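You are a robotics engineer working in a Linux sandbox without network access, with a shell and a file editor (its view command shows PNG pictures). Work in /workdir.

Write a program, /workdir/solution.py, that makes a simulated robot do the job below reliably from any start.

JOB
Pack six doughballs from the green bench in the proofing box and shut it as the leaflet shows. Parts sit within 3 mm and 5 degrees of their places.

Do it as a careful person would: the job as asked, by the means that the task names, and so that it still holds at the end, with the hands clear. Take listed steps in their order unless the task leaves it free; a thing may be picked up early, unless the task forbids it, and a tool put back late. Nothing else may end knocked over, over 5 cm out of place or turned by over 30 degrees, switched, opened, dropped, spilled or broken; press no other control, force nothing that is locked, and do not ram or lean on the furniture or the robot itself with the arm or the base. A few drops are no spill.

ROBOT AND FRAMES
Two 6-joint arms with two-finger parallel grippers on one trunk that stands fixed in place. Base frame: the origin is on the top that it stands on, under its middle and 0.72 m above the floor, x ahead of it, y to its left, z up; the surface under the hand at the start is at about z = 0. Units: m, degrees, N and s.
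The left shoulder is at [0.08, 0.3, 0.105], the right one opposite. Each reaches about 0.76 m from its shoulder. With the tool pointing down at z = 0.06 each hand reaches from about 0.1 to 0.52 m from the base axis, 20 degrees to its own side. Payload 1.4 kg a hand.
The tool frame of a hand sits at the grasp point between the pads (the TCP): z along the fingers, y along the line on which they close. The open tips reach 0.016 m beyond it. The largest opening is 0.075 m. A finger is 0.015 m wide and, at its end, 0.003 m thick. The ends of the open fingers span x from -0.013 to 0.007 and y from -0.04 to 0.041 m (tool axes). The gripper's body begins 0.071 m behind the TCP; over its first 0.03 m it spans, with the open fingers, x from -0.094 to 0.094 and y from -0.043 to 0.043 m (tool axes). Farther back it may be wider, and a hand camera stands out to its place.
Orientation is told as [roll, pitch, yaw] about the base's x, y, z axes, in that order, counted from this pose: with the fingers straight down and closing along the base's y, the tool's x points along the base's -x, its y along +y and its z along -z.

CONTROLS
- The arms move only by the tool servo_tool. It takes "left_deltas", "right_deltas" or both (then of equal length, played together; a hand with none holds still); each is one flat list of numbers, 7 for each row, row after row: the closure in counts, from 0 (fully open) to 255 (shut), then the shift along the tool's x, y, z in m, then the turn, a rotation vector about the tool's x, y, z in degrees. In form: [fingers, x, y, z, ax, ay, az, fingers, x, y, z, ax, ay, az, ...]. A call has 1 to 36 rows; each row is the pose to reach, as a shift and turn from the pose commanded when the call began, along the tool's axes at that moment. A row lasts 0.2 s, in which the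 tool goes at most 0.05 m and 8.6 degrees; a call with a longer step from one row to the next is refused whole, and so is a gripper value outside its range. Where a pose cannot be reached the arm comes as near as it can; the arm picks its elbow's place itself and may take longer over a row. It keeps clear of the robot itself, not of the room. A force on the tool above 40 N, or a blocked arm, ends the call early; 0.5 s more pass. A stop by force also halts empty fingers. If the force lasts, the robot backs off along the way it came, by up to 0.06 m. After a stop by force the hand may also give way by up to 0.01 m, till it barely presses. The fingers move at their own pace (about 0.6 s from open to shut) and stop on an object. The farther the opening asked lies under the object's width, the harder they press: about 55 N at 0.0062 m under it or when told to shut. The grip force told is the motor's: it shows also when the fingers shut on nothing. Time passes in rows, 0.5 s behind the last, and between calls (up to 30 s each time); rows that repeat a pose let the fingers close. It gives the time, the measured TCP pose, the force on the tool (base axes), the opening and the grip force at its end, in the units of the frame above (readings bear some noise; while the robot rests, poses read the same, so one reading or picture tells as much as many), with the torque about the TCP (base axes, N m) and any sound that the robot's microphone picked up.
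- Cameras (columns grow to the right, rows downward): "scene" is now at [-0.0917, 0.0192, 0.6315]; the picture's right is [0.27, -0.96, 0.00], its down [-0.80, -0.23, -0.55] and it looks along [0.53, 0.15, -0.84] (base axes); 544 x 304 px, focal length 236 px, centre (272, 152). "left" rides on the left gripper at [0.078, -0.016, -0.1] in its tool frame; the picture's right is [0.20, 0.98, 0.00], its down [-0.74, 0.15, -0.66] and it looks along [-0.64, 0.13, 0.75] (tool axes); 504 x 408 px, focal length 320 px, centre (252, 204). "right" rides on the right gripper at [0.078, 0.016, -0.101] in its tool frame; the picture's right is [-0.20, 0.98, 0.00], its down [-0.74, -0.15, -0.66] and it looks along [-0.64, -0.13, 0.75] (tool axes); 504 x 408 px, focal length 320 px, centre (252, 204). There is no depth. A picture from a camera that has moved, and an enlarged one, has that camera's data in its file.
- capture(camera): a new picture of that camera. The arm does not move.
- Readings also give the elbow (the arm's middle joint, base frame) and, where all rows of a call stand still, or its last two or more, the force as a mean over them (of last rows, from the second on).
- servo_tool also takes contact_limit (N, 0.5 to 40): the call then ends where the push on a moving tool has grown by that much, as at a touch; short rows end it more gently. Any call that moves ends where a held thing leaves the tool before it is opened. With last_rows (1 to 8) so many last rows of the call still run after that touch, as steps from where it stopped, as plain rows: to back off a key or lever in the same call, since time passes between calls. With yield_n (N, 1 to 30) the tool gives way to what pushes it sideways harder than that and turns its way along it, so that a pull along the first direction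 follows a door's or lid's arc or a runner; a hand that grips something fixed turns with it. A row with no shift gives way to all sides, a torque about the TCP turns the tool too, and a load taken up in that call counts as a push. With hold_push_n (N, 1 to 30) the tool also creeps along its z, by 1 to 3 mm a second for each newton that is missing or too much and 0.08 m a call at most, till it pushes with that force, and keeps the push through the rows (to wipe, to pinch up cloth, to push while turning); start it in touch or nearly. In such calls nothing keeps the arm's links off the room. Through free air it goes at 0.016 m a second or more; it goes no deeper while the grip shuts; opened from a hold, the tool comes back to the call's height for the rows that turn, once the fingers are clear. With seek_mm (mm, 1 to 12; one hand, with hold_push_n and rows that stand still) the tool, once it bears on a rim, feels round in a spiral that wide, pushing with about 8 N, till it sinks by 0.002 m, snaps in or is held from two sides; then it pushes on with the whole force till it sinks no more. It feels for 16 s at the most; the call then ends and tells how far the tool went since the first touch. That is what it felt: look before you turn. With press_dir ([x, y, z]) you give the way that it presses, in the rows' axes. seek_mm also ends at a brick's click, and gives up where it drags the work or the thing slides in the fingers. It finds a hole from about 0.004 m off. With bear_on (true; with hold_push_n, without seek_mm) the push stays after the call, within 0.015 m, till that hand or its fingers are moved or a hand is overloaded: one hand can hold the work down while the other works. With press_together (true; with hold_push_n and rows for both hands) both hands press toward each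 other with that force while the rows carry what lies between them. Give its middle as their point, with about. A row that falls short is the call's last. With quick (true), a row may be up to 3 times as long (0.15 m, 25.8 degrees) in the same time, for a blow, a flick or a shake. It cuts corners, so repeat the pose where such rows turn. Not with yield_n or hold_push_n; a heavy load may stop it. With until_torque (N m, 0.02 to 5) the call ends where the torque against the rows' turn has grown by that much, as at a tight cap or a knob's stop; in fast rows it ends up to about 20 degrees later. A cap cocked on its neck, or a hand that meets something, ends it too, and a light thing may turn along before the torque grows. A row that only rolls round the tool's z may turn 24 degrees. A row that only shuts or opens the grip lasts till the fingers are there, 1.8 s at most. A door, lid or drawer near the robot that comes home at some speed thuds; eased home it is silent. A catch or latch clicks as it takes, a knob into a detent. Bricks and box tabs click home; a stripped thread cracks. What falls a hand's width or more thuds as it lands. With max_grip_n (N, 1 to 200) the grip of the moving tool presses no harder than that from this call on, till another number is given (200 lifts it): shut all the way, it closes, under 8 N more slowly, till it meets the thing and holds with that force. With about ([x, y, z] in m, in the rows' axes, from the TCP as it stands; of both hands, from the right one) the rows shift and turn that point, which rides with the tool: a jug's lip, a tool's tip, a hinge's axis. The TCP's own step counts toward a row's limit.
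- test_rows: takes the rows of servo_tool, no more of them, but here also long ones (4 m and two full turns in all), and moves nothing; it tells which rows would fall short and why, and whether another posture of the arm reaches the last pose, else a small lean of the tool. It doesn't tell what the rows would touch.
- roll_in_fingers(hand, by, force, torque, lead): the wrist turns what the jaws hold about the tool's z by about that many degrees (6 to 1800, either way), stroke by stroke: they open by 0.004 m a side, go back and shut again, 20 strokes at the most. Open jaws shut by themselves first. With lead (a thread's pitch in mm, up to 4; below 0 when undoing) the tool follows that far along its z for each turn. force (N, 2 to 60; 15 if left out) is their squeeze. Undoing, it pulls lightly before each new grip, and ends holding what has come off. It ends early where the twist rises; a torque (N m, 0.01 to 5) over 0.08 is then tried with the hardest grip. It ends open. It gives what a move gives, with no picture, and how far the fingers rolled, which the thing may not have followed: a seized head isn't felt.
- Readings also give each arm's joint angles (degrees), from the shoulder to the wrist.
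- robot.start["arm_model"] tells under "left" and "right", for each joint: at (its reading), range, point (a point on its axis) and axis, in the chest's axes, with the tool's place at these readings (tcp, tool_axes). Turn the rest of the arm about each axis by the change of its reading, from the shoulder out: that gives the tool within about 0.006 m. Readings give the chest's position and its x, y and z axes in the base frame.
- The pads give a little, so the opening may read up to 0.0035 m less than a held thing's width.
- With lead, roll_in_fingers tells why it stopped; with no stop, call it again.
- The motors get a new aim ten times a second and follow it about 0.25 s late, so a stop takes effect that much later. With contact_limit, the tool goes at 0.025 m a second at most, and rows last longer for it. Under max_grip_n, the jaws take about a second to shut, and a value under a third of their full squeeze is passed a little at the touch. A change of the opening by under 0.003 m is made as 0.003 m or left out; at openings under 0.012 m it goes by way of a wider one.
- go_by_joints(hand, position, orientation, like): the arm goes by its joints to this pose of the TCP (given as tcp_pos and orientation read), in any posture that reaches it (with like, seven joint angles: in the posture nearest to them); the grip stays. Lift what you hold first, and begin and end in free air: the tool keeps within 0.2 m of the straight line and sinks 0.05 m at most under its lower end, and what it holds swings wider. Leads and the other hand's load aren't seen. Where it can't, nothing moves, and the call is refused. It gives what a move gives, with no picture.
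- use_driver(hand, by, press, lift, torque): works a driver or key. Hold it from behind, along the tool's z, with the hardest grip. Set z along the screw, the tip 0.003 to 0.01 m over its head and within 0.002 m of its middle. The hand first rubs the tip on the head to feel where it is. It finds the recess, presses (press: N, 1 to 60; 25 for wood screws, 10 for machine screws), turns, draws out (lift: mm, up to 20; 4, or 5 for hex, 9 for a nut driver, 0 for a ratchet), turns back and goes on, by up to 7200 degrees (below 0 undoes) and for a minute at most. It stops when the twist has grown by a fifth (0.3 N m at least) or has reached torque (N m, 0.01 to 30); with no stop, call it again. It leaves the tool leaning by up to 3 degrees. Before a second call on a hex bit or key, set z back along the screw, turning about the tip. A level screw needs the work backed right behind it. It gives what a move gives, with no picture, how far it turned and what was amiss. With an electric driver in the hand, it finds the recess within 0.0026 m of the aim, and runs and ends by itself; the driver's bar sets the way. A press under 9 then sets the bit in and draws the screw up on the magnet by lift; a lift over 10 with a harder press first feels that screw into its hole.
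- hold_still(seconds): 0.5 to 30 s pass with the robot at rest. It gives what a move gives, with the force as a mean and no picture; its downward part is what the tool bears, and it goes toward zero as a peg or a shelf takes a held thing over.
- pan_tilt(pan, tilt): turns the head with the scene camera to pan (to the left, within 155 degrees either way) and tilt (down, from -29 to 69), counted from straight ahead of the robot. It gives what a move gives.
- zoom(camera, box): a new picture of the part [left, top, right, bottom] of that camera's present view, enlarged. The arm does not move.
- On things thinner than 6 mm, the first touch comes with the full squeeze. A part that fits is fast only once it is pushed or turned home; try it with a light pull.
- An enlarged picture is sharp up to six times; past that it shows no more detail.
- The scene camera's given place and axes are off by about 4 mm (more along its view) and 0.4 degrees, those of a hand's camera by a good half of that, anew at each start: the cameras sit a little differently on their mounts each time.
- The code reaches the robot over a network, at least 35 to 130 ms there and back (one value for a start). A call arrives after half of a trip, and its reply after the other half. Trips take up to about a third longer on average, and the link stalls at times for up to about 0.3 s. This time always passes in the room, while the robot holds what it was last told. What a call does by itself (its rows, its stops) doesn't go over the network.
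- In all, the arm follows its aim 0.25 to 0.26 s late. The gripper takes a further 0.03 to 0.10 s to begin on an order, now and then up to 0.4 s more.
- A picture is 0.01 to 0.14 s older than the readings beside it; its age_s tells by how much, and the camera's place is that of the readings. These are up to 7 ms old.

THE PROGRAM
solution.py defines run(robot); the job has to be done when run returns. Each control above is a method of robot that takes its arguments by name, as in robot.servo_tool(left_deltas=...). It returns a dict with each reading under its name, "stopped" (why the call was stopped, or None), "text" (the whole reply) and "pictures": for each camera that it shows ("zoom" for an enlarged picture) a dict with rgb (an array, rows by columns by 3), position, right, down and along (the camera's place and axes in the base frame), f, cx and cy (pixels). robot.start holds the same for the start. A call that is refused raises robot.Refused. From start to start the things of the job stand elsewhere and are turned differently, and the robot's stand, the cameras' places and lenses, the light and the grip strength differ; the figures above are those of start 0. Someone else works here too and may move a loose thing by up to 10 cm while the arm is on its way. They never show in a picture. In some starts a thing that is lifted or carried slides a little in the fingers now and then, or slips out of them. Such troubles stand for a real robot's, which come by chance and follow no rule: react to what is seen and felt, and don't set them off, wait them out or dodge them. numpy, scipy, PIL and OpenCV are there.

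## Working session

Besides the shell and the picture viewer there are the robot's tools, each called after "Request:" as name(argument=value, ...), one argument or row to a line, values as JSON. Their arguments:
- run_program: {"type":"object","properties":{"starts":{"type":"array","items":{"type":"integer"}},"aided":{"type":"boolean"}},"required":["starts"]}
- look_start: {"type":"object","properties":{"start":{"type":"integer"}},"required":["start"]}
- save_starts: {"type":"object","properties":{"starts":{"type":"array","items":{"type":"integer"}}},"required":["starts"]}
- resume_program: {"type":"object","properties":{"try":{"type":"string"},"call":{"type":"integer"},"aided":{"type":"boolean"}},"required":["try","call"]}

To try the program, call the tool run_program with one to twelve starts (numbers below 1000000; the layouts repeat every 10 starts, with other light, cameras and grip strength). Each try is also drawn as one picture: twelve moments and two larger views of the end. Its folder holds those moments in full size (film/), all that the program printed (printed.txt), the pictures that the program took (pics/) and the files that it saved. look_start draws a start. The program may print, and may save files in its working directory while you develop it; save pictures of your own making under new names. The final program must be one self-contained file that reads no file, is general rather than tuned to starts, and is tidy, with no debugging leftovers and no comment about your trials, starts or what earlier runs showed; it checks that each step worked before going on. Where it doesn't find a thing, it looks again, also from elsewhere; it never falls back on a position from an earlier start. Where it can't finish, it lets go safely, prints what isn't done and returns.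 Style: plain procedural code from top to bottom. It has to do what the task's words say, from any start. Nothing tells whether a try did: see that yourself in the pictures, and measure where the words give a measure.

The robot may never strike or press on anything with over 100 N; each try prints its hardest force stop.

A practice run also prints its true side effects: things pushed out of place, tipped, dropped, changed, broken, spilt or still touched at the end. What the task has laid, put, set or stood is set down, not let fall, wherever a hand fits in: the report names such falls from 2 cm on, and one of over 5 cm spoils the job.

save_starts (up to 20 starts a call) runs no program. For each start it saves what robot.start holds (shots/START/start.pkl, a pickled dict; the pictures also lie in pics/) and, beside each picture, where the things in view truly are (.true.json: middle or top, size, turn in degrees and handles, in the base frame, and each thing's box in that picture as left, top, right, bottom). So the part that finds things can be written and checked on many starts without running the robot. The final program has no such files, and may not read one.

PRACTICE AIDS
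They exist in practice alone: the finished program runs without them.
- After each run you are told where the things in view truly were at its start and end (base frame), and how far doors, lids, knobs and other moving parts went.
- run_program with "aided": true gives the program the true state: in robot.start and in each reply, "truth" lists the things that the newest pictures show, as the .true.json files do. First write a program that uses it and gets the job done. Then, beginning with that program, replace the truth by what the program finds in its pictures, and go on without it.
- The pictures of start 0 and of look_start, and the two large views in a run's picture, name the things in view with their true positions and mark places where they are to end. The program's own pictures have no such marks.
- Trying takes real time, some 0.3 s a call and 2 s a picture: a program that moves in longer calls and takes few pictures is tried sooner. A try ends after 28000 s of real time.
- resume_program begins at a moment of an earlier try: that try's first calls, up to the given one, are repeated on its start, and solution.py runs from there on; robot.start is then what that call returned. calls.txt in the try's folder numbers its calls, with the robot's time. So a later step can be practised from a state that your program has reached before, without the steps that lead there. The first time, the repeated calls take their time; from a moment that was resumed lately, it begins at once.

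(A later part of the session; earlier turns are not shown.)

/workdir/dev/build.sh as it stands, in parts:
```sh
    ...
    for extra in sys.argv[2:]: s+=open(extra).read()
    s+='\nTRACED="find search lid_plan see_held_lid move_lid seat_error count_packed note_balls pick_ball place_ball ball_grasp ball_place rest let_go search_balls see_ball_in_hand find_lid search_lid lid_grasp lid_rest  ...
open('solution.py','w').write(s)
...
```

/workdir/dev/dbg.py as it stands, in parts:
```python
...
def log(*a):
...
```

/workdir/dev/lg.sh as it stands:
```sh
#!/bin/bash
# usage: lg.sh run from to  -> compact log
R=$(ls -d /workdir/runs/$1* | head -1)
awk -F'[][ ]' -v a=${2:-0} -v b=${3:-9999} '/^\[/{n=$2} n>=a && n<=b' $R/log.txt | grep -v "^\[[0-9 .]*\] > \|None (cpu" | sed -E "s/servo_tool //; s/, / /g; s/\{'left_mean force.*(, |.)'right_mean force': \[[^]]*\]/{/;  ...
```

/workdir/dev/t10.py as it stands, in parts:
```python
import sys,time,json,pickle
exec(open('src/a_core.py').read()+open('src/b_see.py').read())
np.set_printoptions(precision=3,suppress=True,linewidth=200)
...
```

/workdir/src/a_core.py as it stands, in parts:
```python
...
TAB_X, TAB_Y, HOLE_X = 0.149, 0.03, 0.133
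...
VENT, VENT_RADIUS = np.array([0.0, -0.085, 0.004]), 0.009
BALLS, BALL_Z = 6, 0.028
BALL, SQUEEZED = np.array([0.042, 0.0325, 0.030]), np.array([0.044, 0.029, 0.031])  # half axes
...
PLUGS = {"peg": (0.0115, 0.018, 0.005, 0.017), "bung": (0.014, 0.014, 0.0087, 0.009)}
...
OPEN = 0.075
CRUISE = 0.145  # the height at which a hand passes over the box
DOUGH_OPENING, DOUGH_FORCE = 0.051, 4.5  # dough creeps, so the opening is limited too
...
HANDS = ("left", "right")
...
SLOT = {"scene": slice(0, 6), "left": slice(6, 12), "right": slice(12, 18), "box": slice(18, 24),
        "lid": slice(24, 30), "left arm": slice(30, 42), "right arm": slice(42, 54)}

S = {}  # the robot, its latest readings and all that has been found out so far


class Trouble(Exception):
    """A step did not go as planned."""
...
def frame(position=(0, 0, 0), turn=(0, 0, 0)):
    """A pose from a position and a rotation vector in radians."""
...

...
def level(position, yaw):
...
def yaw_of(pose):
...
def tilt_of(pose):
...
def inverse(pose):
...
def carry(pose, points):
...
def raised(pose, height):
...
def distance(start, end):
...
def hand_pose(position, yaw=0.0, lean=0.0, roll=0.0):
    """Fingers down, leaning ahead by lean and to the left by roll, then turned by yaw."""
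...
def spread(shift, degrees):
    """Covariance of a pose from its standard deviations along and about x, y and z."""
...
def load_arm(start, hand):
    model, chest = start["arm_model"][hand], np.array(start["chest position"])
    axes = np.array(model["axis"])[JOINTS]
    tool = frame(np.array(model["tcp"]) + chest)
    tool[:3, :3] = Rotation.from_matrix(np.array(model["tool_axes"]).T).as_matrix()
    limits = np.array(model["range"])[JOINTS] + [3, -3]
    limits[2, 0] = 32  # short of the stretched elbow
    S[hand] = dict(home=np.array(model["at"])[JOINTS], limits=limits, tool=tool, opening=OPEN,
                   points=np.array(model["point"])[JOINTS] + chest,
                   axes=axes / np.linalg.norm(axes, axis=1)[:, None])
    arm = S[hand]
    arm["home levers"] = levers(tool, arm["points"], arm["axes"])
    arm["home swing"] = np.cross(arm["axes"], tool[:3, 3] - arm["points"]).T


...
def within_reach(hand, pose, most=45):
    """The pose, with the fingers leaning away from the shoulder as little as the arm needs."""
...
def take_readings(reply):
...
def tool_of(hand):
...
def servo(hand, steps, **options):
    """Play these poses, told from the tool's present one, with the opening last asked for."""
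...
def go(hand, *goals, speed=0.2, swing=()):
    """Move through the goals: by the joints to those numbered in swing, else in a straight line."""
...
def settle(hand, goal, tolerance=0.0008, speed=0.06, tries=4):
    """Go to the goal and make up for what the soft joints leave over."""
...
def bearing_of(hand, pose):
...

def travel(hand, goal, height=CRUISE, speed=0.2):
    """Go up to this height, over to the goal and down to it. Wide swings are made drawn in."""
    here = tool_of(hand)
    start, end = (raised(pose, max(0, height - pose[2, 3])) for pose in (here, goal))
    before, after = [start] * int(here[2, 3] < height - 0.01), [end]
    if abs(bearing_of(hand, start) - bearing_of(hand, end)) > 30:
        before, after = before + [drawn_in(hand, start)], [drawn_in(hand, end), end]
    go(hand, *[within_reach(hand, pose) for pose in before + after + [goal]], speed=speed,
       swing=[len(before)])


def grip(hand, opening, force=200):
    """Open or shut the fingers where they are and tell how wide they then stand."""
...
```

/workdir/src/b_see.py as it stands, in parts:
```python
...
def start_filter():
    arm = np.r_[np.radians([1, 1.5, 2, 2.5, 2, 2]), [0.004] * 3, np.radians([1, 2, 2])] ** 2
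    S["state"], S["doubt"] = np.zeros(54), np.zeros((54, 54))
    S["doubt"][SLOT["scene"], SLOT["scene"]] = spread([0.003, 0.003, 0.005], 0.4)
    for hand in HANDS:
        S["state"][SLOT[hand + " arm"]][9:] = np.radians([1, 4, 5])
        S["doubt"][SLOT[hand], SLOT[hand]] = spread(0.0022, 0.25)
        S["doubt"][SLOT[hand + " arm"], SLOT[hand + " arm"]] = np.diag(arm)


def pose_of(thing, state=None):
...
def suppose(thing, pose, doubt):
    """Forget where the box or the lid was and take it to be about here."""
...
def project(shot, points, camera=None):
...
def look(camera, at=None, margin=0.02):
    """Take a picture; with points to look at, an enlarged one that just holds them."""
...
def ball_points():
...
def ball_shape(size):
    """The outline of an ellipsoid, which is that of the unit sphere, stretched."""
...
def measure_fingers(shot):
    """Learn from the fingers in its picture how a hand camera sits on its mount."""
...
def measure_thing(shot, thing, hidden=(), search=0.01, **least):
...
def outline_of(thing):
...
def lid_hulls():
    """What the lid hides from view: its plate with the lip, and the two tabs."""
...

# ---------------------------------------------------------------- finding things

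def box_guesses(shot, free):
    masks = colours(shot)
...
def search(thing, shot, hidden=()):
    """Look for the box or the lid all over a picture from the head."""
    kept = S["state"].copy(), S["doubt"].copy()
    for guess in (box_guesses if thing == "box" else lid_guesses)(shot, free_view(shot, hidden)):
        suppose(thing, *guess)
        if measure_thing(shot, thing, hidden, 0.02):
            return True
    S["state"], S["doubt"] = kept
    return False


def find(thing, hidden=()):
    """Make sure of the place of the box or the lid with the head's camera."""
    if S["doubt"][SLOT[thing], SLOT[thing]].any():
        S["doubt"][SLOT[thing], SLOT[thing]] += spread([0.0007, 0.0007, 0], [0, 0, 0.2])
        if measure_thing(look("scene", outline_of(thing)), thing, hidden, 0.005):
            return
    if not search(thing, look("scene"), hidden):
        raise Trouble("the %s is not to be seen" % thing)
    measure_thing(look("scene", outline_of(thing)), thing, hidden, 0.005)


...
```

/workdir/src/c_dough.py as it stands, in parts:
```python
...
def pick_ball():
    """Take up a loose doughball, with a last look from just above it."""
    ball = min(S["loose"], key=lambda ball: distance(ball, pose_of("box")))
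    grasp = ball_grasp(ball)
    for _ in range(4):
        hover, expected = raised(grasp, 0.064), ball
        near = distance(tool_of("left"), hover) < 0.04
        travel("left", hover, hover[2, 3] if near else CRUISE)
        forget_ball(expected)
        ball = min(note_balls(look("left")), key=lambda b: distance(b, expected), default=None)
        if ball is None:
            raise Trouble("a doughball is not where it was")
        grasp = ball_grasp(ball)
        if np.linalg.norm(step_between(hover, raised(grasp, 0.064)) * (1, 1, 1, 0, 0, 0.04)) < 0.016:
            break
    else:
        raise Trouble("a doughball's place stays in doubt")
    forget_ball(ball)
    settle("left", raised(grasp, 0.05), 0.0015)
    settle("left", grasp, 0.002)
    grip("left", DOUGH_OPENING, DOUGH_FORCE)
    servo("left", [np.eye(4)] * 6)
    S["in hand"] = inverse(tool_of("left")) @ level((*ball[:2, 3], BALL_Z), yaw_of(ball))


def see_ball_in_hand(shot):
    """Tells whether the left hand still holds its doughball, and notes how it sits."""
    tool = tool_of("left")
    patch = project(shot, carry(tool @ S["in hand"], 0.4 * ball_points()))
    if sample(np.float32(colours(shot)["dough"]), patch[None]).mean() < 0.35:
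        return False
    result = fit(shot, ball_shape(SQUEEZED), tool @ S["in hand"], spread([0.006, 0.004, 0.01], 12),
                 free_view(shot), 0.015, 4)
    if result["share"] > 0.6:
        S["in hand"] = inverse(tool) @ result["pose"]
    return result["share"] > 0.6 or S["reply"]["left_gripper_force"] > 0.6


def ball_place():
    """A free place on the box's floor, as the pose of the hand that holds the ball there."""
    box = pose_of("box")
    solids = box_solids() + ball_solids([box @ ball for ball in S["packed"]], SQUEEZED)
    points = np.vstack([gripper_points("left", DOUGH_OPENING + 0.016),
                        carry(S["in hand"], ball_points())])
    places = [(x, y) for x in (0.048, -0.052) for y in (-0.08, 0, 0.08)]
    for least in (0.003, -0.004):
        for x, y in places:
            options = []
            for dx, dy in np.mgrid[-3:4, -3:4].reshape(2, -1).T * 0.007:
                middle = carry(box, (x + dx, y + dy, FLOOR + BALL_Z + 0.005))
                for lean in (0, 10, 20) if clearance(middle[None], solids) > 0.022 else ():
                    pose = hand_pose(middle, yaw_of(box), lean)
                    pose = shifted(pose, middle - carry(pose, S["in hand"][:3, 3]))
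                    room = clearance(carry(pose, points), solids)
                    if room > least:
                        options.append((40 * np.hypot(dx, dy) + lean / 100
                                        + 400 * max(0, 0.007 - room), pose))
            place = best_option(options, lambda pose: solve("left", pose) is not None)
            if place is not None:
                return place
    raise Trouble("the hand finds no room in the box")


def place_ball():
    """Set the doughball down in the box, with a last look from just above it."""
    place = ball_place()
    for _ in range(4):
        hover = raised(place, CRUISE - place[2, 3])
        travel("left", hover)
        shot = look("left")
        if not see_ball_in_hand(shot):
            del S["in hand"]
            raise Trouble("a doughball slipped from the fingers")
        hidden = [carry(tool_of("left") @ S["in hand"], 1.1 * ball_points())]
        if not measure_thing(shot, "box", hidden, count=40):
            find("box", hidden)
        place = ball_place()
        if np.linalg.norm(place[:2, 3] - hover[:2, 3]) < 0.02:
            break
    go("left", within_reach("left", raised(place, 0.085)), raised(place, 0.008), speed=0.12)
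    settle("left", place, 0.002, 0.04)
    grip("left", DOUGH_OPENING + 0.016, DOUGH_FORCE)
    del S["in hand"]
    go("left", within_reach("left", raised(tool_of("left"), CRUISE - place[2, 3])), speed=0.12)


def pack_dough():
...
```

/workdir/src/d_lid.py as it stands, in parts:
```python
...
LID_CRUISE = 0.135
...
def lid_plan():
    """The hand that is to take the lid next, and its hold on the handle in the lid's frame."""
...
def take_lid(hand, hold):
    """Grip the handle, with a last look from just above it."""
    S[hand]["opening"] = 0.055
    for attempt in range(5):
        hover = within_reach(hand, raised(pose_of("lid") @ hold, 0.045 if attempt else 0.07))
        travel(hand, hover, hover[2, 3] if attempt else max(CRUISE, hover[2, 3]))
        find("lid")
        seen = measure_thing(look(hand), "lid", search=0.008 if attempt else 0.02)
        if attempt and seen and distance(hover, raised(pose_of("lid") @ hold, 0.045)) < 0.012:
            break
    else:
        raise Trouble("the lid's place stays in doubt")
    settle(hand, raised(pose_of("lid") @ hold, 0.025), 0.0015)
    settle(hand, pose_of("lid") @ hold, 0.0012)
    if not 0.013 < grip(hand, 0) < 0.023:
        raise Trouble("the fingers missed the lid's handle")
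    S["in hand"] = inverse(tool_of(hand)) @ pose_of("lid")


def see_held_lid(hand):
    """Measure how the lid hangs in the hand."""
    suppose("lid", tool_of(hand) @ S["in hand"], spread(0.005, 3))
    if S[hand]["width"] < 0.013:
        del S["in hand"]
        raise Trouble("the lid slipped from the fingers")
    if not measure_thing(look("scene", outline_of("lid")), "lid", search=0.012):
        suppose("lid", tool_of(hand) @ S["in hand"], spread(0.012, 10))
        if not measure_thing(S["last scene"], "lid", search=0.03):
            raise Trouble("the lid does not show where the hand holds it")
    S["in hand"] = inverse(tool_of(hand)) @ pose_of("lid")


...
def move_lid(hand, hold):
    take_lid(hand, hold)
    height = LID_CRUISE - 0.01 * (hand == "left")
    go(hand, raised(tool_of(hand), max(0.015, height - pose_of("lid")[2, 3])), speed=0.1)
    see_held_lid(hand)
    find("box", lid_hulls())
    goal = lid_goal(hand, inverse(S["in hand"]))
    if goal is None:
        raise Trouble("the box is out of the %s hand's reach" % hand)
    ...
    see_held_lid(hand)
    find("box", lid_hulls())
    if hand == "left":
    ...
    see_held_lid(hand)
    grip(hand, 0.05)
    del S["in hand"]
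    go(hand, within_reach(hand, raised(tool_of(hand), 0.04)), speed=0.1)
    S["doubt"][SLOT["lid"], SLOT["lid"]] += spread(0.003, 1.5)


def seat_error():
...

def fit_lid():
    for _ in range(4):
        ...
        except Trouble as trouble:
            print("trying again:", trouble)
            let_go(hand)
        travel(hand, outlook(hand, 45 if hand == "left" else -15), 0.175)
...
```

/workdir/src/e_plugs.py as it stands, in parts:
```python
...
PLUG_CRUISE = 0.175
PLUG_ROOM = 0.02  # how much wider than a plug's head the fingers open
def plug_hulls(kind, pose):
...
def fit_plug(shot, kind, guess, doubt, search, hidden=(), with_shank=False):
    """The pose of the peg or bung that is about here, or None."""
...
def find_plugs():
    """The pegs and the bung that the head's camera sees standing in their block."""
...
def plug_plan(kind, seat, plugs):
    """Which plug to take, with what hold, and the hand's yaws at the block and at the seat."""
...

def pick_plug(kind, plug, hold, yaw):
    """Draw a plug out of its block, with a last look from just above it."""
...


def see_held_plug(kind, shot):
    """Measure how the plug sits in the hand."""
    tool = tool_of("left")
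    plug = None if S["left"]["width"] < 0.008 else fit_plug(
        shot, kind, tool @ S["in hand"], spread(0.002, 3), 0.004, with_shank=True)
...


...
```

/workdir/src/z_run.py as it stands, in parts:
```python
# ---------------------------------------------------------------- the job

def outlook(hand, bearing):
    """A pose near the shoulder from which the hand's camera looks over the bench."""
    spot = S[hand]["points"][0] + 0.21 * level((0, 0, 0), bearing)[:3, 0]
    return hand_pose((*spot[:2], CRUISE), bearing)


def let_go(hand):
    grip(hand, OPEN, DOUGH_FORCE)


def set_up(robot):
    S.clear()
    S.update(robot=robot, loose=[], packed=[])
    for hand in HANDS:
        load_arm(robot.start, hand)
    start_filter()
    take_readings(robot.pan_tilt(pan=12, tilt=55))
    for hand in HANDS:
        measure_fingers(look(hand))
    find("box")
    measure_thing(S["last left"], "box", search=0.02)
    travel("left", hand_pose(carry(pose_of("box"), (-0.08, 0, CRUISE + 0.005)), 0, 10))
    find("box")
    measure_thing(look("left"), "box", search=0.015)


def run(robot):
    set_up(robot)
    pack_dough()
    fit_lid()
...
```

View /workdir/pics/a.png

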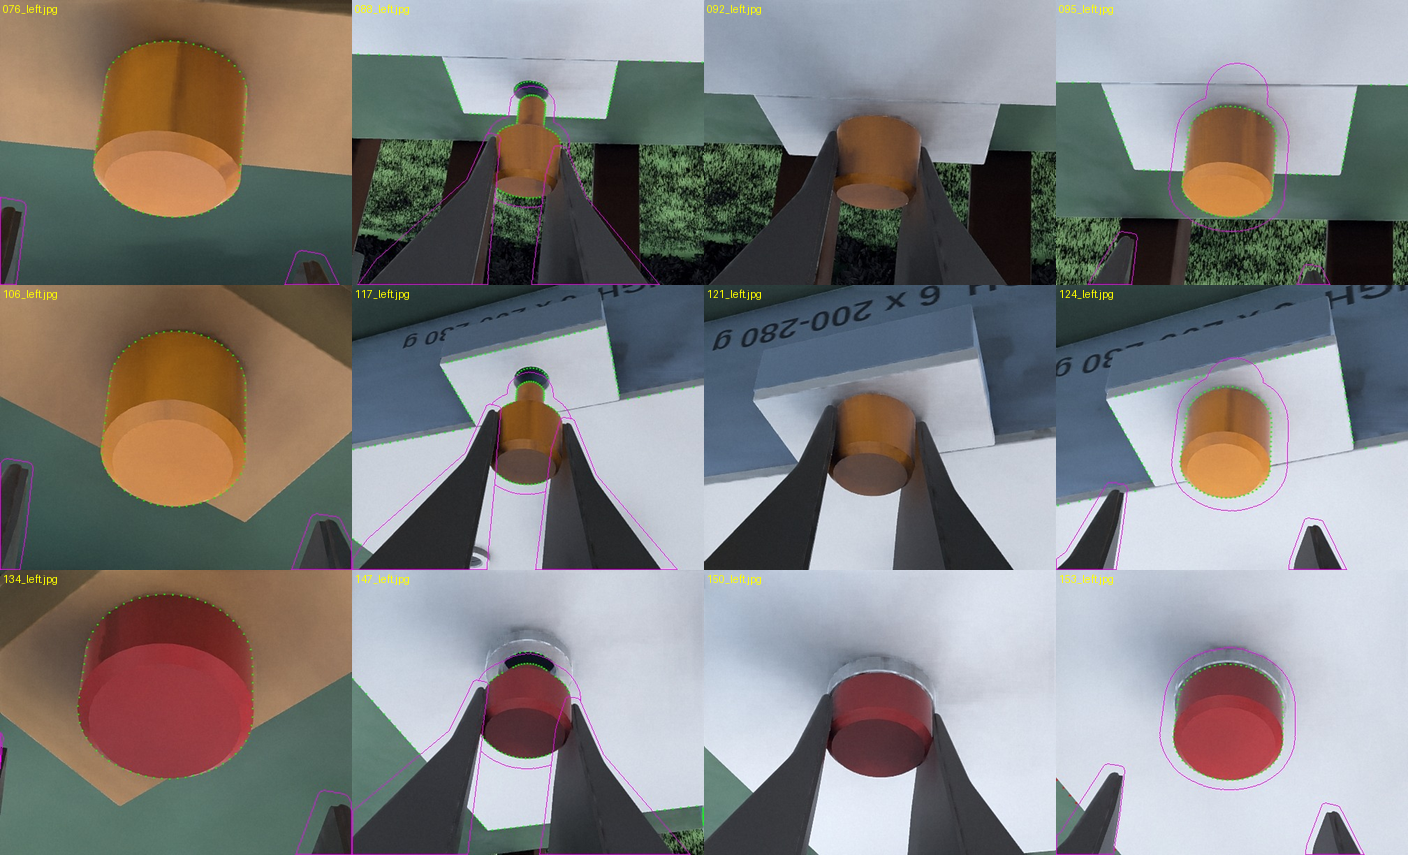

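```bash
cd /workdir && python3 - <<'E'
p='src/e_plugs.py'; s=open(p).read()
s=s[:s.index('def pick_plug(')]
s+='''def take_plug(kind, plug, hold, yaw):
    """Grip a standing plug by its head, with a last look from just above it."""
    S["left"]["opening"] = 2 * PLUGS[kind][0] + PLUG_ROOM
    travel("left", raised(level(plug[:3, 3], yaw) @ hold, 0.045), PLUG_CRUISE)
    for rise, doubt in ((0.028, 0.008), (0, 0.002)):
        shot = look("left", raised(plug, 0.009)[None, :3, 3], 0.02 + 2 * doubt)
        plug = fit_plug(shot, kind, plug, spread([doubt, doubt, 0.002], 0.7), 1.5 * doubt)
        if plug is None:
            raise Trouble("a %s is not where it was" % kind)
        plug = level(plug[:3, 3], yaw)
        settle("left", raised(plug @ hold, rise), 0.0012)
    if abs(grip("left", 0) - 2 * PLUGS[kind][0]) > 0.005:
        raise Trouble("the fingers missed the %s" % kind)
    note_held("left", plug, PLUG_CRUISE)


def see_held_plug(kind, shot):
    """Measure how the plug sits in the hand."""
    if S["left"]["width"] < 0.006:
        del S["in hand"]
        raise Trouble("a %s slipped from the fingers" % kind)
    for shift, turn in ((0.002, 3), (0.005, 15)):
        plug = fit_plug(shot, kind, held("left"), spread(shift, turn), 2 * shift, with_shank=True)
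        if plug is not None:
            S["in hand"] = inverse(tool_of("left")) @ plug
            return
    raise Trouble("the %s does not show between the fingers" % kind)


def over_seat(seat, yaw, height):
    """The hand's pose that has the held plug upright at this height over its seat."""
    return level(carry(pose_of("lid"), seat + (0, 0, height)), yaw) @ inverse(S["in hand"])


def off_seat(seat, plug):
    return carry(inverse(pose_of("lid")), plug[:3, 3]) - seat


def aim_plug(kind, seat, yaw):
    """Bring the plug's tip just over its hole, looking at both with the hand's camera."""
    length = PLUGS[kind][3]
    for height in (0.02, 0.008, 0.004, 0.004, 0.004):
        settle("left", over_seat(seat, yaw, length + height), 0.001 + height / 10, 0.1, 2)
        shot = look("left", [carry(held("left"), (0, 0, 0.018)), carry(pose_of("lid"), seat)], 0.035)
        see_held_plug(kind, shot)
        if not measure_thing(shot, "lid", plug_hulls(kind, held("left")), 0.005, count=25):
            find("lid", plug_hulls(kind, held("left")))
        miss = off_seat(seat, held("left"))
        if miss[2] < length + 0.01 and np.hypot(*miss[:2]) < 0.001 and tilt_of(held("left")) < 2.5:
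            break


def push(force, **options):
    """Press the held plug straight down; tells whether it was heard to snap in."""
    reply = servo("left", [np.eye(4)] * 12, hold_push_n=force,
                  press_dir=[float(x) for x in -tool_of("left")[2, :3]], **options)
    return any(sound in str(reply.get("heard")) for sound in ("snap", "click"))


def press_plug(kind, seat, yaw, in_hole):
    """Feel the held plug into its hole and press it home; tells whether it snapped in."""
    for _ in range(3):
        if not in_hole:
            aim_plug(kind, seat, yaw)
            if push(25, seek_mm=4):
                return True
        if off_seat(seat, held("left"))[2] < 0.5 * PLUGS[kind][3]:
            return push(30)
        go("left", raised(tool_of("left"), 0.015), speed=0.05)
        in_hole = False
    raise Trouble("the %s does not go into its hole" % kind)


def plug_at(kind, seat):
    """The plug that the head's camera sees standing in this seat, or None."""
    guess = pose_of("lid") @ frame(seat)
    shot = look("scene", guess[None, :3, 3], 0.04)
    return fit_plug(shot, kind, guess, spread([0.0005, 0.0005, 0.005], 1), 0.006)


def fit_one_plug(kind, seat):
    """Go on until this seat holds its plug, flush and pressed home."""
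    presses, snapped = 0, False
    for _ in range(7):
        try:
            travel("left", outlook("left", 45), PLUG_CRUISE)
            find("lid")
            standing = plug_at(kind, seat)
            if standing is not None and off_seat(seat, standing)[2] < 0.0025 and \\
                    (snapped or presses > 1):
                S["fitted"].append((kind, seat))
                return
            plugs = find_plugs() if standing is None else [(kind, standing)]
            plug, hold, take_yaw, put_yaw = plug_plan(kind, seat, plugs)
            take_plug(kind, plug, hold, take_yaw if standing is None else put_yaw)
            if standing is None:
                go("left", raised(tool_of("left"), 0.03), speed=0.05)
                travel("left", over_seat(seat, put_yaw, PLUGS[kind][3] + 0.035), PLUG_CRUISE)
                find("lid", plug_hulls(kind, held("left")))
            snapped = press_plug(kind, seat, put_yaw, standing is not None)
            presses += 1
            release("left", 0.035)
        except Trouble as trouble:
            recover("left", trouble)
    raise Trouble("a %s is not home" % kind)


def fit_pegs():
    for side in (1, -1):
        fit_one_plug("peg", np.array([side * HOLE_X, 0, 0]))


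def fit_bung():
    fit_one_plug("bung", VENT)
'''
open(p,'w').write(s)

open('src/b_zhold.py','w').write('''# ---------------------------------------------------------------- holding and letting go

def outlook(hand, bearing):
    """A pose near the shoulder from which the hand's camera looks over the bench."""
    spot = S[hand]["points"][0] + 0.21 * level((0, 0, 0), bearing)[:3, 0]
    return hand_pose((*spot[:2], CRUISE), bearing)


def note_held(hand, thing, cruise, direct=False):
    """Note how a thing sits in the hand, and the way to take it back if need be."""
    S["in hand"] = inverse(tool_of(hand)) @ thing
    S["way back"] = tool_of(hand), cruise, direct


def held(hand):
    return tool_of(hand) @ S["in hand"]


def release(hand, rise):
    """Open the fingers a little and lift them clear. The grip's limit stays as it is."""
    S[hand]["opening"] = min(OPEN, S[hand]["width"] + 0.018)
    servo(hand, [np.eye(4)] * 3)
    S.pop("in hand", None)
    go(hand, within_reach(hand, raised(tool_of(hand), rise)), speed=0.1)


def lower_till_touch(hand, depth):
    tool, count = tool_of(hand), int(depth / 0.005) + 1
    servo(hand, [inverse(tool) @ raised(tool, -depth * (i + 1) / count) for i in range(count)],
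          contact_limit=10)


def recover(hand, trouble):
    """After a mishap: set down what the hand holds where it was taken, and lift the hand."""
    print("trying again, as", trouble)
    S["doubt"][SLOT[hand + " arm"], SLOT[hand + " arm"]] += 0.05 * ARM_DOUBT
    try:
        if "in hand" in S:
            source, cruise, direct = S["way back"]
            if distance(tool_of(hand), source) > 0.01:
                travel(hand, raised(source, 0.025), cruise, 0.1, direct)
                lower_till_touch(hand, 0.025)
    except Trouble:
        lower_till_touch(hand, min(0.17, max(0.005, tool_of(hand)[2, 3] - 0.03)))
    try:
        release(hand, max(0.005, min(0.04, CRUISE - tool_of(hand)[2, 3])))
    except Trouble as trouble:
        print("the hand stays where it is, as", trouble)
''')

p='src/a_core.py'; s=open(p).read()
s=s.replace('limits[2, 0] = 32','limits[2, 0] = 35')
s=s.replace('def travel(hand, goal, height=CRUISE, speed=0.2):','def travel(hand, goal, height=CRUISE, speed=0.2, direct=False):')
s=s.replace('    if abs(bearing_of(hand, start) - bearing_of(hand, end)) > 30:','    if abs(bearing_of(hand, start) - bearing_of(hand, end)) > 30 and not direct:')
s=s.replace('''
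S = {}  #''','''ARM_DOUBT = np.diag(np.r_[np.radians([1, 1.5, 2, 2.5, 2, 2]), [0.004] * 3, np.radians([1, 2, 2])] ** 2)

S = {}  #''')
open(p,'w').write(s)

p='src/b_see.py'; s=open(p).read()
s=s.replace('''    arm = np.r_[np.radians([1, 1.5, 2, 2.5, 2, 2]), [0.004] * 3, np.radians([1, 2, 2])] ** 2\n''','').replace('= np.diag(arm)','= ARM_DOUBT')
s=s.replace("if measure_thing(shot, thing, hidden, 0.02):","if measure_thing(shot, thing, hidden, 0.02, share=0.6):")
s=s.replace('''        if measure_thing(look("scene", outline_of(thing)), thing, hidden, 0.005):
            return''','''        if measure_thing(look("scene", outline_of(thing)), thing, hidden, 0.005, share=0.68):
            return''')
s=s.replace("# ---------------------------------------------------------------- finding things\n\n# ---","# ---")
open(p,'w').write(s)

p='src/c_dough.py'; s=open(p).read()
s=s.replace('''S["in hand"] = inverse(tool_of("left")) @ level((*ball[:2, 3], BALL_Z), yaw_of(ball))''','''note_held("left", level((*ball[:2, 3], BALL_Z), yaw_of(ball)), CRUISE)''')
s=s.replace('''    tool = tool_of("left")
    patch = project(shot, carry(tool @ S["in hand"], 0.4 * ball_points()))''','''    patch = project(shot, carry(held("left"), 0.4 * ball_points()))''')
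s=s.replace('ball_shape(SQUEEZED), tool @ S["in hand"], spread','ball_shape(SQUEEZED), held("left"), spread').replace('inverse(tool) @ result["pose"]','inverse(tool_of("left")) @ result["pose"]')
s=s.replace('''        hidden = [carry(tool_of("left") @ S["in hand"], 1.1 * ball_points())]
        if not measure_thing(shot, "box", hidden, count=40):
            find("box", hidden)
''','''        hidden = [carry(held("left"), 1.1 * ball_points())]
        find("box", hidden)
        measure_thing(shot, "box", hidden, count=40)
''')
s=s.replace('''    grip("left", DOUGH_OPENING + 0.016, DOUGH_FORCE)
    del S["in hand"]
    go("left", within_reach("left", raised(tool_of("left"), CRUISE - place[2, 3])), speed=0.12)
''','''    release("left", CRUISE - place[2, 3])
''').replace("DOUGH_OPENING + 0.016","DOUGH_OPENING + 0.017")
s=s.replace('''            print("trying again:", trouble)
            let_go("left")''','''            recover("left", trouble)''')
open(p,'w').write(s)

p='src/d_lid.py'; s=open(p).read()
s=s.replace('''    S["in hand"] = inverse(tool_of(hand)) @ pose_of("lid")


def see_held_lid''','''    note_held(hand, pose_of("lid"), LID_CRUISE + 0.02, direct=True)


def see_held_lid''').replace('tool_of(hand) @ S["in hand"]','held(hand)')
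s=s.replace('''    grip(hand, 0.05)
    del S["in hand"]
    go(hand, within_reach(hand, raised(tool_of(hand), 0.04)), speed=0.1)
    S["doubt"][SLOT["lid"], SLOT["lid"]] += spread(0.003, 1.5)
''','''    release(hand, 0.04)
''')
old=s[s.index('def fit_lid('):]
new='''def find_lid_and_box():
    """Find both. Where the lid lies on the box, the box is taken to have moved along with it."""
    before = pose_of("lid")
    if S["doubt"][SLOT["lid"], SLOT["lid"]].any():
        S["doubt"][SLOT["lid"], SLOT["lid"]] += spread(0.003, 1.5)
    find("lid")
    try:
        find("box", lid_hulls())
    except Trouble:
        guess = pose_of("lid") @ inverse(before) @ pose_of("box")
        suppose("box", level((*guess[:2, 3], 0), yaw_of(guess)),
                spread([0.01, 0.01, 0.0002], [0.03, 0.03, 3]))
        if not measure_thing(look("scene", outline_of("box")), "box", lid_hulls(), 0.015):
            raise


def fit_lid():
    hand = "left"
    for _ in range(8):
        try:
            travel(hand, outlook(hand, 45 if hand == "left" else -15), 0.175)
            find_lid_and_box()
            if seat_error() < 0.003:
                return
            hand, hold = lid_plan()
            move_lid(hand, hold)
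        except Trouble as trouble:
            recover(hand, trouble)
    raise Trouble("the lid is not shut")
'''
s=s.replace(old,new)
open(p,'w').write(s)

open('src/z_run.py','w').write('''# ---------------------------------------------------------------- the job

def set_up(robot):
    """Learn how the hand cameras sit, find the box and tie the left arm's readings to it."""
    S.clear()
    S.update(robot=robot, loose=[], packed=[], fitted=[])
    for hand in HANDS:
        load_arm(robot.start, hand)
    start_filter()
    take_readings(robot.pan_tilt(pan=12, tilt=55))
    for hand in HANDS:
        measure_fingers(look(hand))


def survey_box():
    find("box")
    measure_thing(S["last left"], "box", search=0.02)
    travel("left", hand_pose(carry(pose_of("box"), (-0.08, 0, CRUISE + 0.005)), 0, 10))
    find("box")
    measure_thing(look("left"), "box", search=0.015)


def run(robot):
    set_up(robot)
    survey_box()
    pack_dough()
    fit_lid()
    fit_pegs()
    fit_bung()
    print("done")
''')
p='dev/build.sh'; s=open(p).read(); s=s.replace('find search ','find search take_plug push plug_at recover release fit_one_plug '); open(p,'w').write(s)
E
cat >> dev/dbg.py <<'E'
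_aim = aim_plug
def aim_plug(kind, seat, yaw):
    _aim(kind, seat, yaw); log('aimed', off_seat(seat, held('left')) * 1000, 'tilt %.1f' % tilt_of(held('left')), 'in hand', S['in hand'][:3, 3] * 1000)
E
dev/build.sh dev
```

```text
(no output)
```

Request:
run_program(
  starts=[11,12,13,14],
)

```text
start 11: the program ran to its end; ended at 354 s after 270 calls; force stops 0; side effects: none; picture: runs/016_start11/film.png
truly, at the start (base frame, m): proofing box top [0.4, 0.17, 0.004], turned -90.0 degrees; doughball middle [0.307, 0.51, 0.027]; doughball middle [0.209, 0.512, 0.028]; doughball middle [0.307, 0.624, 0.028]; doughball middle [0.307, 0.398, 0.028]; doughball middle [0.209, 0.624, 0.028]; proofing box middle [0.4, 0.17, 0.045], turned -90.0 degrees; proofing box lid middle [0.405, -0.155, 0.019], turned -88.0 degrees; vent bung middle [0.161, 0.056, 0.029], turned 178.0 degrees; locking peg middle [0.165, 0.186, 0.027], turned 178.0 degrees; locking peg middle [0.163, 0.121, 0.027], turned 178.0 degrees; proofing leaflet middle [0.564, 0.54, 0.133], turned -90.0 degrees; red towel middle [0.299, -0.548, 0.022], its own corners [[0.256, -0.653, 0.026], [0.387, -0.613, 0.003], [0.309, -0.586, 0.06], [0.2, -0.44, 0.003]], 19% lying open; peg block middle [0.163, 0.121, 0.013], turned 178.0 degrees; filler stopper middle [0.475, -0.535, -0.158], turned 180.0 degrees; basil pot middle [0.575, -0.54, -0.122], turned -90.0 degrees
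truly, at the end (base frame, m): doughball middle [0.452, 0.096, 0.032]; proofing box middle [0.4, 0.17, 0.045], turned -90.0 degrees; proofing box lid middle [0.4, 0.17, 0.101], turned -90.0 degrees; vent bung middle [0.4, 0.085, 0.102], turned -147.0 degrees; locking peg middle [0.267, 0.17, 0.095], turned 162.0 degrees; locking peg middle [0.533, 0.17, 0.095], turned -148.0 degrees; red towel middle [0.299, -0.548, 0.022], its own corners [[0.256, -0.653, 0.026], [0.387, -0.613, 0.003], [0.309, -0.586, 0.06], [0.2, -0.44, 0.003]], 19% lying open; peg block middle [0.164, 0.121, 0.013], turned 178.0 degrees; proofing leaflet middle [0.564, 0.54, 0.133], turned -90.0 degrees; fire grate middle [0.243, 0.852, 0.018], turned 0.0 degrees
trying again, as a doughball slipped from the fingers
trying again, as a doughball slipped from the fingers
done

start 12: the program ran to its end; ended at 341 s after 279 calls; force stops 0; side effects: none; picture: runs/016_start12/film.png
truly, at the start (base frame, m): doughball middle [0.209, 0.512, 0.028]; proofing box top [0.387, 0.156, 0.004], turned -90.0 degrees; doughball middle [0.307, 0.624, 0.028]; doughball middle [0.307, 0.398, 0.028]; doughball middle [0.209, 0.399, 0.028]; doughball middle [0.209, 0.624, 0.028]; proofing box middle [0.387, 0.156, 0.045], turned -90.0 degrees; proofing box lid middle [0.377, -0.205, 0.019], turned -77.0 degrees; vent bung middle [0.167, 0.099, 0.029], turned -174.0 degrees; locking peg middle [0.153, 0.228, 0.027], turned -174.0 degrees; locking peg middle [0.16, 0.163, 0.027], turned -174.0 degrees; proofing leaflet middle [0.522, 0.538, 0.133], turned -91.0 degrees; red towel middle [0.299, -0.548, 0.022], its own corners [[0.256, -0.653, 0.026], [0.387, -0.613, 0.003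], [0.309, -0.586, 0.06], [0.2, -0.44, 0.003]], 19% lying open; peg block middle [0.16, 0.163, 0.013], turned -174.0 degrees
truly, at the end (base frame, m): doughball middle [0.444, 0.077, 0.032]; proofing box middle [0.387, 0.156, 0.045], turned -90.0 degrees; proofing box lid middle [0.387, 0.156, 0.101], turned -90.0 degrees; vent bung middle [0.387, 0.071, 0.102], turned -144.0 degrees; locking peg middle [0.254, 0.156, 0.095], turned 148.0 degrees; locking peg middle [0.52, 0.157, 0.095], turned -166.0 degrees; red towel middle [0.299, -0.548, 0.022], its own corners [[0.256, -0.653, 0.026], [0.387, -0.613, 0.003], [0.309, -0.586, 0.06], [0.2, -0.44, 0.003]], 19% lying open; peg block middle [0.161, 0.162, 0.013], turned -174.0 degrees; proofing leaflet middle [0.522, 0.538, 0.133], turned -91.0 degrees; fire grate middle [0.243, 0.852, 0.018], turned 0.0 degrees
trying again, as a doughball slipped from the fingers
done

start 13: the program ran to its end; ended at 339 s after 271 calls; force stops 0; side effects: none; picture: runs/016_start13/film.png
truly, at the start (base frame, m): doughball middle [0.209, 0.512, 0.028]; proofing box top [0.404, 0.157, 0.004], turned -91.0 degrees; doughball middle [0.209, 0.624, 0.028]; doughball middle [0.307, 0.624, 0.028]; doughball middle [0.307, 0.51, 0.027]; doughball middle [0.307, 0.398, 0.028]; proofing box middle [0.404, 0.157, 0.045], turned -91.0 degrees; proofing box lid middle [0.375, -0.169, 0.019], turned -91.0 degrees; vent bung middle [0.146, 0.035, 0.029], turned 170.0 degrees; locking peg middle [0.169, 0.163, 0.027], turned 170.0 degrees; locking peg middle [0.158, 0.099, 0.027], turned 170.0 degrees; proofing leaflet middle [0.56, 0.536, 0.133], turned -89.0 degrees; red towel middle [0.299, -0.548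, 0.022], its own corners [[0.256, -0.653, 0.026], [0.387, -0.613, 0.003], [0.309, -0.586, 0.06], [0.2, -0.44, 0.003]], 19% lying open; peg block middle [0.158, 0.099, 0.013], turned 170.0 degrees
truly, at the end (base frame, m): doughball middle [0.457, 0.079, 0.032]; proofing box middle [0.404, 0.157, 0.045], turned -91.0 degrees; proofing box lid middle [0.404, 0.157, 0.101], turned -91.0 degrees; vent bung middle [0.402, 0.072, 0.102], turned -154.0 degrees; locking peg middle [0.271, 0.16, 0.095], turned 162.0 degrees; locking peg middle [0.537, 0.153, 0.095], turned -143.0 degrees; red towel middle [0.299, -0.548, 0.022], its own corners [[0.256, -0.653, 0.026], [0.387, -0.613, 0.003], [0.309, -0.586, 0.06], [0.2, -0.44, 0.003]], 19% lying open; proofing leaflet middle [0.56, 0.536, 0.133], turned -89.0 degrees; peg block middle [0.162, 0.1, 0.013], turned 169.0 degrees; fire grate middle [0.243, 0.852, 0.018], turned 0.0 degrees
done

start 14: the program ran to its end; ended at 255 s after 171 calls; force stops 1, the hardest at 40 N; side effects: none; picture: runs/016_start14/film.png
truly, at the start (base frame, m): doughball middle [0.307, 0.398, 0.028]; proofing box top [0.397, 0.151, 0.004], turned -90.0 degrees; doughball middle [0.307, 0.624, 0.028]; doughball middle [0.209, 0.399, 0.028]; doughball middle [0.209, 0.512, 0.028]; doughball middle [0.209, 0.624, 0.028]; proofing box middle [0.397, 0.151, 0.045], turned -90.0 degrees; proofing box lid middle [0.336, -0.215, 0.019], turned -79.0 degrees; vent bung middle [0.175, 0.061, 0.029], turned -160.0 degrees; locking peg middle [0.132, 0.184, 0.027], turned -160.0 degrees; locking peg middle [0.154, 0.123, 0.027], turned -160.0 degrees; proofing leaflet middle [0.532, 0.54, 0.133], turned -91.0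 degrees; red towel middle [0.299, -0.548, 0.022], its own corners [[0.256, -0.653, 0.026], [0.387, -0.613, 0.003], [0.309, -0.586, 0.06], [0.2, -0.44, 0.003]], 19% lying open; peg block middle [0.154, 0.123, 0.013], turned -160.0 degrees; filler stopper middle [0.475, -0.535, -0.158], turned 180.0 degrees; basil pot middle [0.575, -0.54, -0.122], turned -90.0 degrees
truly, at the end (base frame, m): doughball middle [0.453, 0.075, 0.022]; doughball middle [0.452, 0.154, 0.031]; doughball middle [0.448, 0.232, 0.032]; doughball middle [0.346, 0.072, 0.032]; doughball middle [0.345, 0.154, 0.032]; doughball middle [0.446, 0.105, 0.059]; proofing box middle [0.397, 0.151, 0.045], turned -90.0 degrees; proofing box lid middle [0.336, -0.215, 0.019], turned -79.0 degrees; vent bung middle [0.175, 0.061, 0.029], turned -160.0 degrees; locking peg middle [0.132, 0.184, 0.027], turned -160.0 degrees; locking peg middle [0.154, 0.123, 0.027], turned -160.0 degrees; proofing leaflet middle [0.616, 0.568, 0.133], turned -79.0 degrees; red towel middle [0.299, -0.548, 0.022], its own corners [[0.256, -0.653, 0.026], [0.387, -0.613, 0.003], [0.309, -0.586, 0.06], [0.2, -0.44, 0.003]], 19% lying open; filler stopper middle [0.475, -0.535, -0.158], turned 180.0 degrees; basil pot middle [0.575, -0.54, -0.122], turned -90.0 degrees; peg block middle [0.154, 0.123, 0.013], turned -160.0 degrees
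trying again, as a doughball is not where it was
trying again, as a doughball lies where the hand can't take it
trying again, as the left hand was stopped: stopped in row 24 (left hand): the force on the tool passed its limit at 40 N (the readings are from after the stop); the commanded pose is now the measured one
trying again, as a doughball is not where it was
trying again, as a doughball lies where the hand can't take it
trying again, as a doughball lies where the hand can't take it
trying again, as a doughball is not where it was
trying again, as a doughball is not where it was
Traceback (most recent call last):
  File "solution.py", line 1583, in run
    _run(_Spy(robot))
    ~~~~^^^^^^^^^^^^^
  File "solution.py", line 1501, in run
    pack_dough()
    ~~~~~~~~~~^^
  File "solution.py", line 1126, in pack_dough
    raise Trouble("not all six doughballs are in the box")
<run_path>.Trouble: not all six doughballs are in the box
```

```bash
cd /workdir; W=150 dev/lg.sh 016_start14 | grep -E "< (count_packed|ball_place|pick_ball|place_ball|note_balls)|force on" | cut -c1-175 | head -60
```

```text
[10 7.7] < count_packed 0 
[11 7.7] < note_balls [(.3058 .4059 .0300 yaw 78.2 tilt .5) (.2099 .5162 .0317 yaw 84.2 tilt .5) (.3081 .6347 .0294 yaw 60.4 tilt .7) (.2101 .4047 .02
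[13 10.8] < note_balls [(.2154 .4013 .0312 yaw 97.0 tilt .6) (.3097 .4024 .0278 yaw 86.8 tilt .4) (.3107 .5117 .0302 yaw 88.3 tilt 1.1)] 
[17 18.9] < ball_place (.4420 .0711 .0372 yaw -179.9 tilt 170.0) 
[20 25.2] < ball_place (.4451 .0705 .0370 yaw 180.0 tilt 170.0) 
[26 36.1] < count_packed 1 
[27 36.1] < note_balls [(.2069 .5075 .0310 yaw 85.1 tilt .7) (.3048 .6227 .0299 yaw 62.6 tilt .4) (.3024 .5085 .0298 yaw 69.7 tilt .6) (.2063 .3957 .0
[29 39.4] < note_balls [(.2091 .3973 .0273 yaw 87.9 tilt .3) (.2091 .5041 .0313 yaw 90.4 tilt 1.0)] 
[33 47.4] < ball_place (.4429 .1498 .0379 yaw 180.0 tilt 170.0) 
[36 53.5] < ball_place (.4439 .1507 .0365 yaw 179.9 tilt 170.0) 
[42 63.9] < count_packed 2 
[43 63.9] < note_balls [(.2072 .5078 .0308 yaw 85.0 tilt .5) (.3061 .6268 .0283 yaw 57.9 tilt .2) (.3028 .5092 .0301 yaw 69.9 tilt .6)] 
[45 66.8] < note_balls [(.3075 .5106 .0274 yaw 88.2 tilt .3) (.2114 .5091 .0326 yaw 101.0 tilt .1) (.3078 .6214 .0311 yaw 87.8 tilt 1.1) (.2097 .6187 
[51 77.4] < ball_place (.4437 .2298 .0367 yaw 180.0 tilt 170.0) 
[54 83.6] < ball_place (.4441 .2304 .0359 yaw 180.0 tilt 170.0) 
[60 94.1] < count_packed 3 
[61 94.1] < note_balls [(.2063 .5082 .0305 yaw 85.4 tilt .5) (.3023 .6217 .0316 yaw 68.0 tilt .9)] 
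[63 97.5] < note_balls [(.2087 .5109 .0291 yaw 90.5 tilt .6) (.2080 .6190 .0318 yaw 92.7 tilt 1.3)] 
[67 105.6] < ball_place (.3417 .0693 .0377 yaw 180.0 tilt 180.0) 
[70 111.7] < ball_place (.3421 .0704 .0344 yaw -180.0 tilt 180.0) 
[76 122.3] < count_packed 4 
[77 122.3] < note_balls [(.3052 .6232 .0297 yaw 62.8 tilt .4)] 
[79 125.3] < note_balls [(.3074 .6228 .0306 yaw 88.5 tilt .5) (.2083 .6254 .0295 yaw 109.0 tilt .1)] 
[81 127.5] < note_balls [(.3091 .6231 .0304 yaw 93.7 tilt .8) (.2125 .6214 .0344 yaw 106.7 tilt .2)] 
[86 136.8] < ball_place (.3429 .1498 .0390 yaw 180.0 tilt 180.0) 
[89 143.6] < ball_place (.3442 .1512 .0394 yaw 180.0 tilt 180.0) 
[95 153.5] < count_packed 4 
[96 153.5] < note_balls [] 
[98 157.6] < note_balls [(.2097 .6229 .0296 yaw 96.4 tilt .0)] 
[102 165.3] < ball_place (.4428 .0705 .0375 yaw 180.0 tilt 170.0) 
[105 172.6] < ball_place (.4445 .0696 .0352 yaw 180.0 tilt 170.0) 
[112 184.8] < count_packed 4 
[113 184.8] < note_balls [] 
[115 187.2] < note_balls [(.3265 .4645 .0309 yaw 1.1 tilt .1) (.6001 .7977 .0306 yaw 91.7 tilt .2)] 
[116 187.2] < note_balls [] 
[118 192.3] < note_balls [] 
[118 192.3] < pick_ball RAISED Trouble('a doughball is not where it was')
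[122 197.4] < count_packed 3 
[123 197.4] < note_balls [] 
[123 197.4] < pick_ball RAISED Trouble("a doughball lies where the hand can't take it")
[127 201.4] < count_packed 4 
[128 201.4] < note_balls [] 
[130 203.9] < note_balls [(.5504 .5436 .0297 yaw -4.4 tilt .0) (.5912 .5903 .0306 yaw 82.2 tilt .1) (.6307 .7281 .0278 yaw 81.0 tilt .0) (.6287 .5664 
[131 203.9] < note_balls [] 
[132 203.9] left 24 [.5651 .5435 .1118] [-1.1 -33.1 17.9] F [-3.2 -1.5 -.4] w .0747 .1 stopped in row 24 (left hand): the force on the tool passed its
[132 210.4] < pick_ball RAISED Trouble('the left hand was stopped: stopped in row 24 (left hand): the force on the tool passed its limit at 40 N (the 
[136 215.7] < count_packed 5 
[137 215.7] < note_balls [] 
[139 220.0] < note_balls [] 
[139 220.0] < pick_ball RAISED Trouble('a doughball is not where it was')
[143 225.9] < count_packed 4 
[144 225.9] < note_balls [] 
[144 225.9] < pick_ball RAISED Trouble("a doughball lies where the hand can't take it")
[148 229.9] < count_packed 3 
[149 229.9] < note_balls [] 
[149 229.9] < pick_ball RAISED Trouble("a doughball lies where the hand can't take it")
[153 233.9] < count_packed 4 
[154 233.9] < note_balls [] 
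[156 236.5] < note_balls [(.3458 .5405 .0298 yaw 107.6 tilt .5)] 
[157 236.5] < note_balls [] 
```

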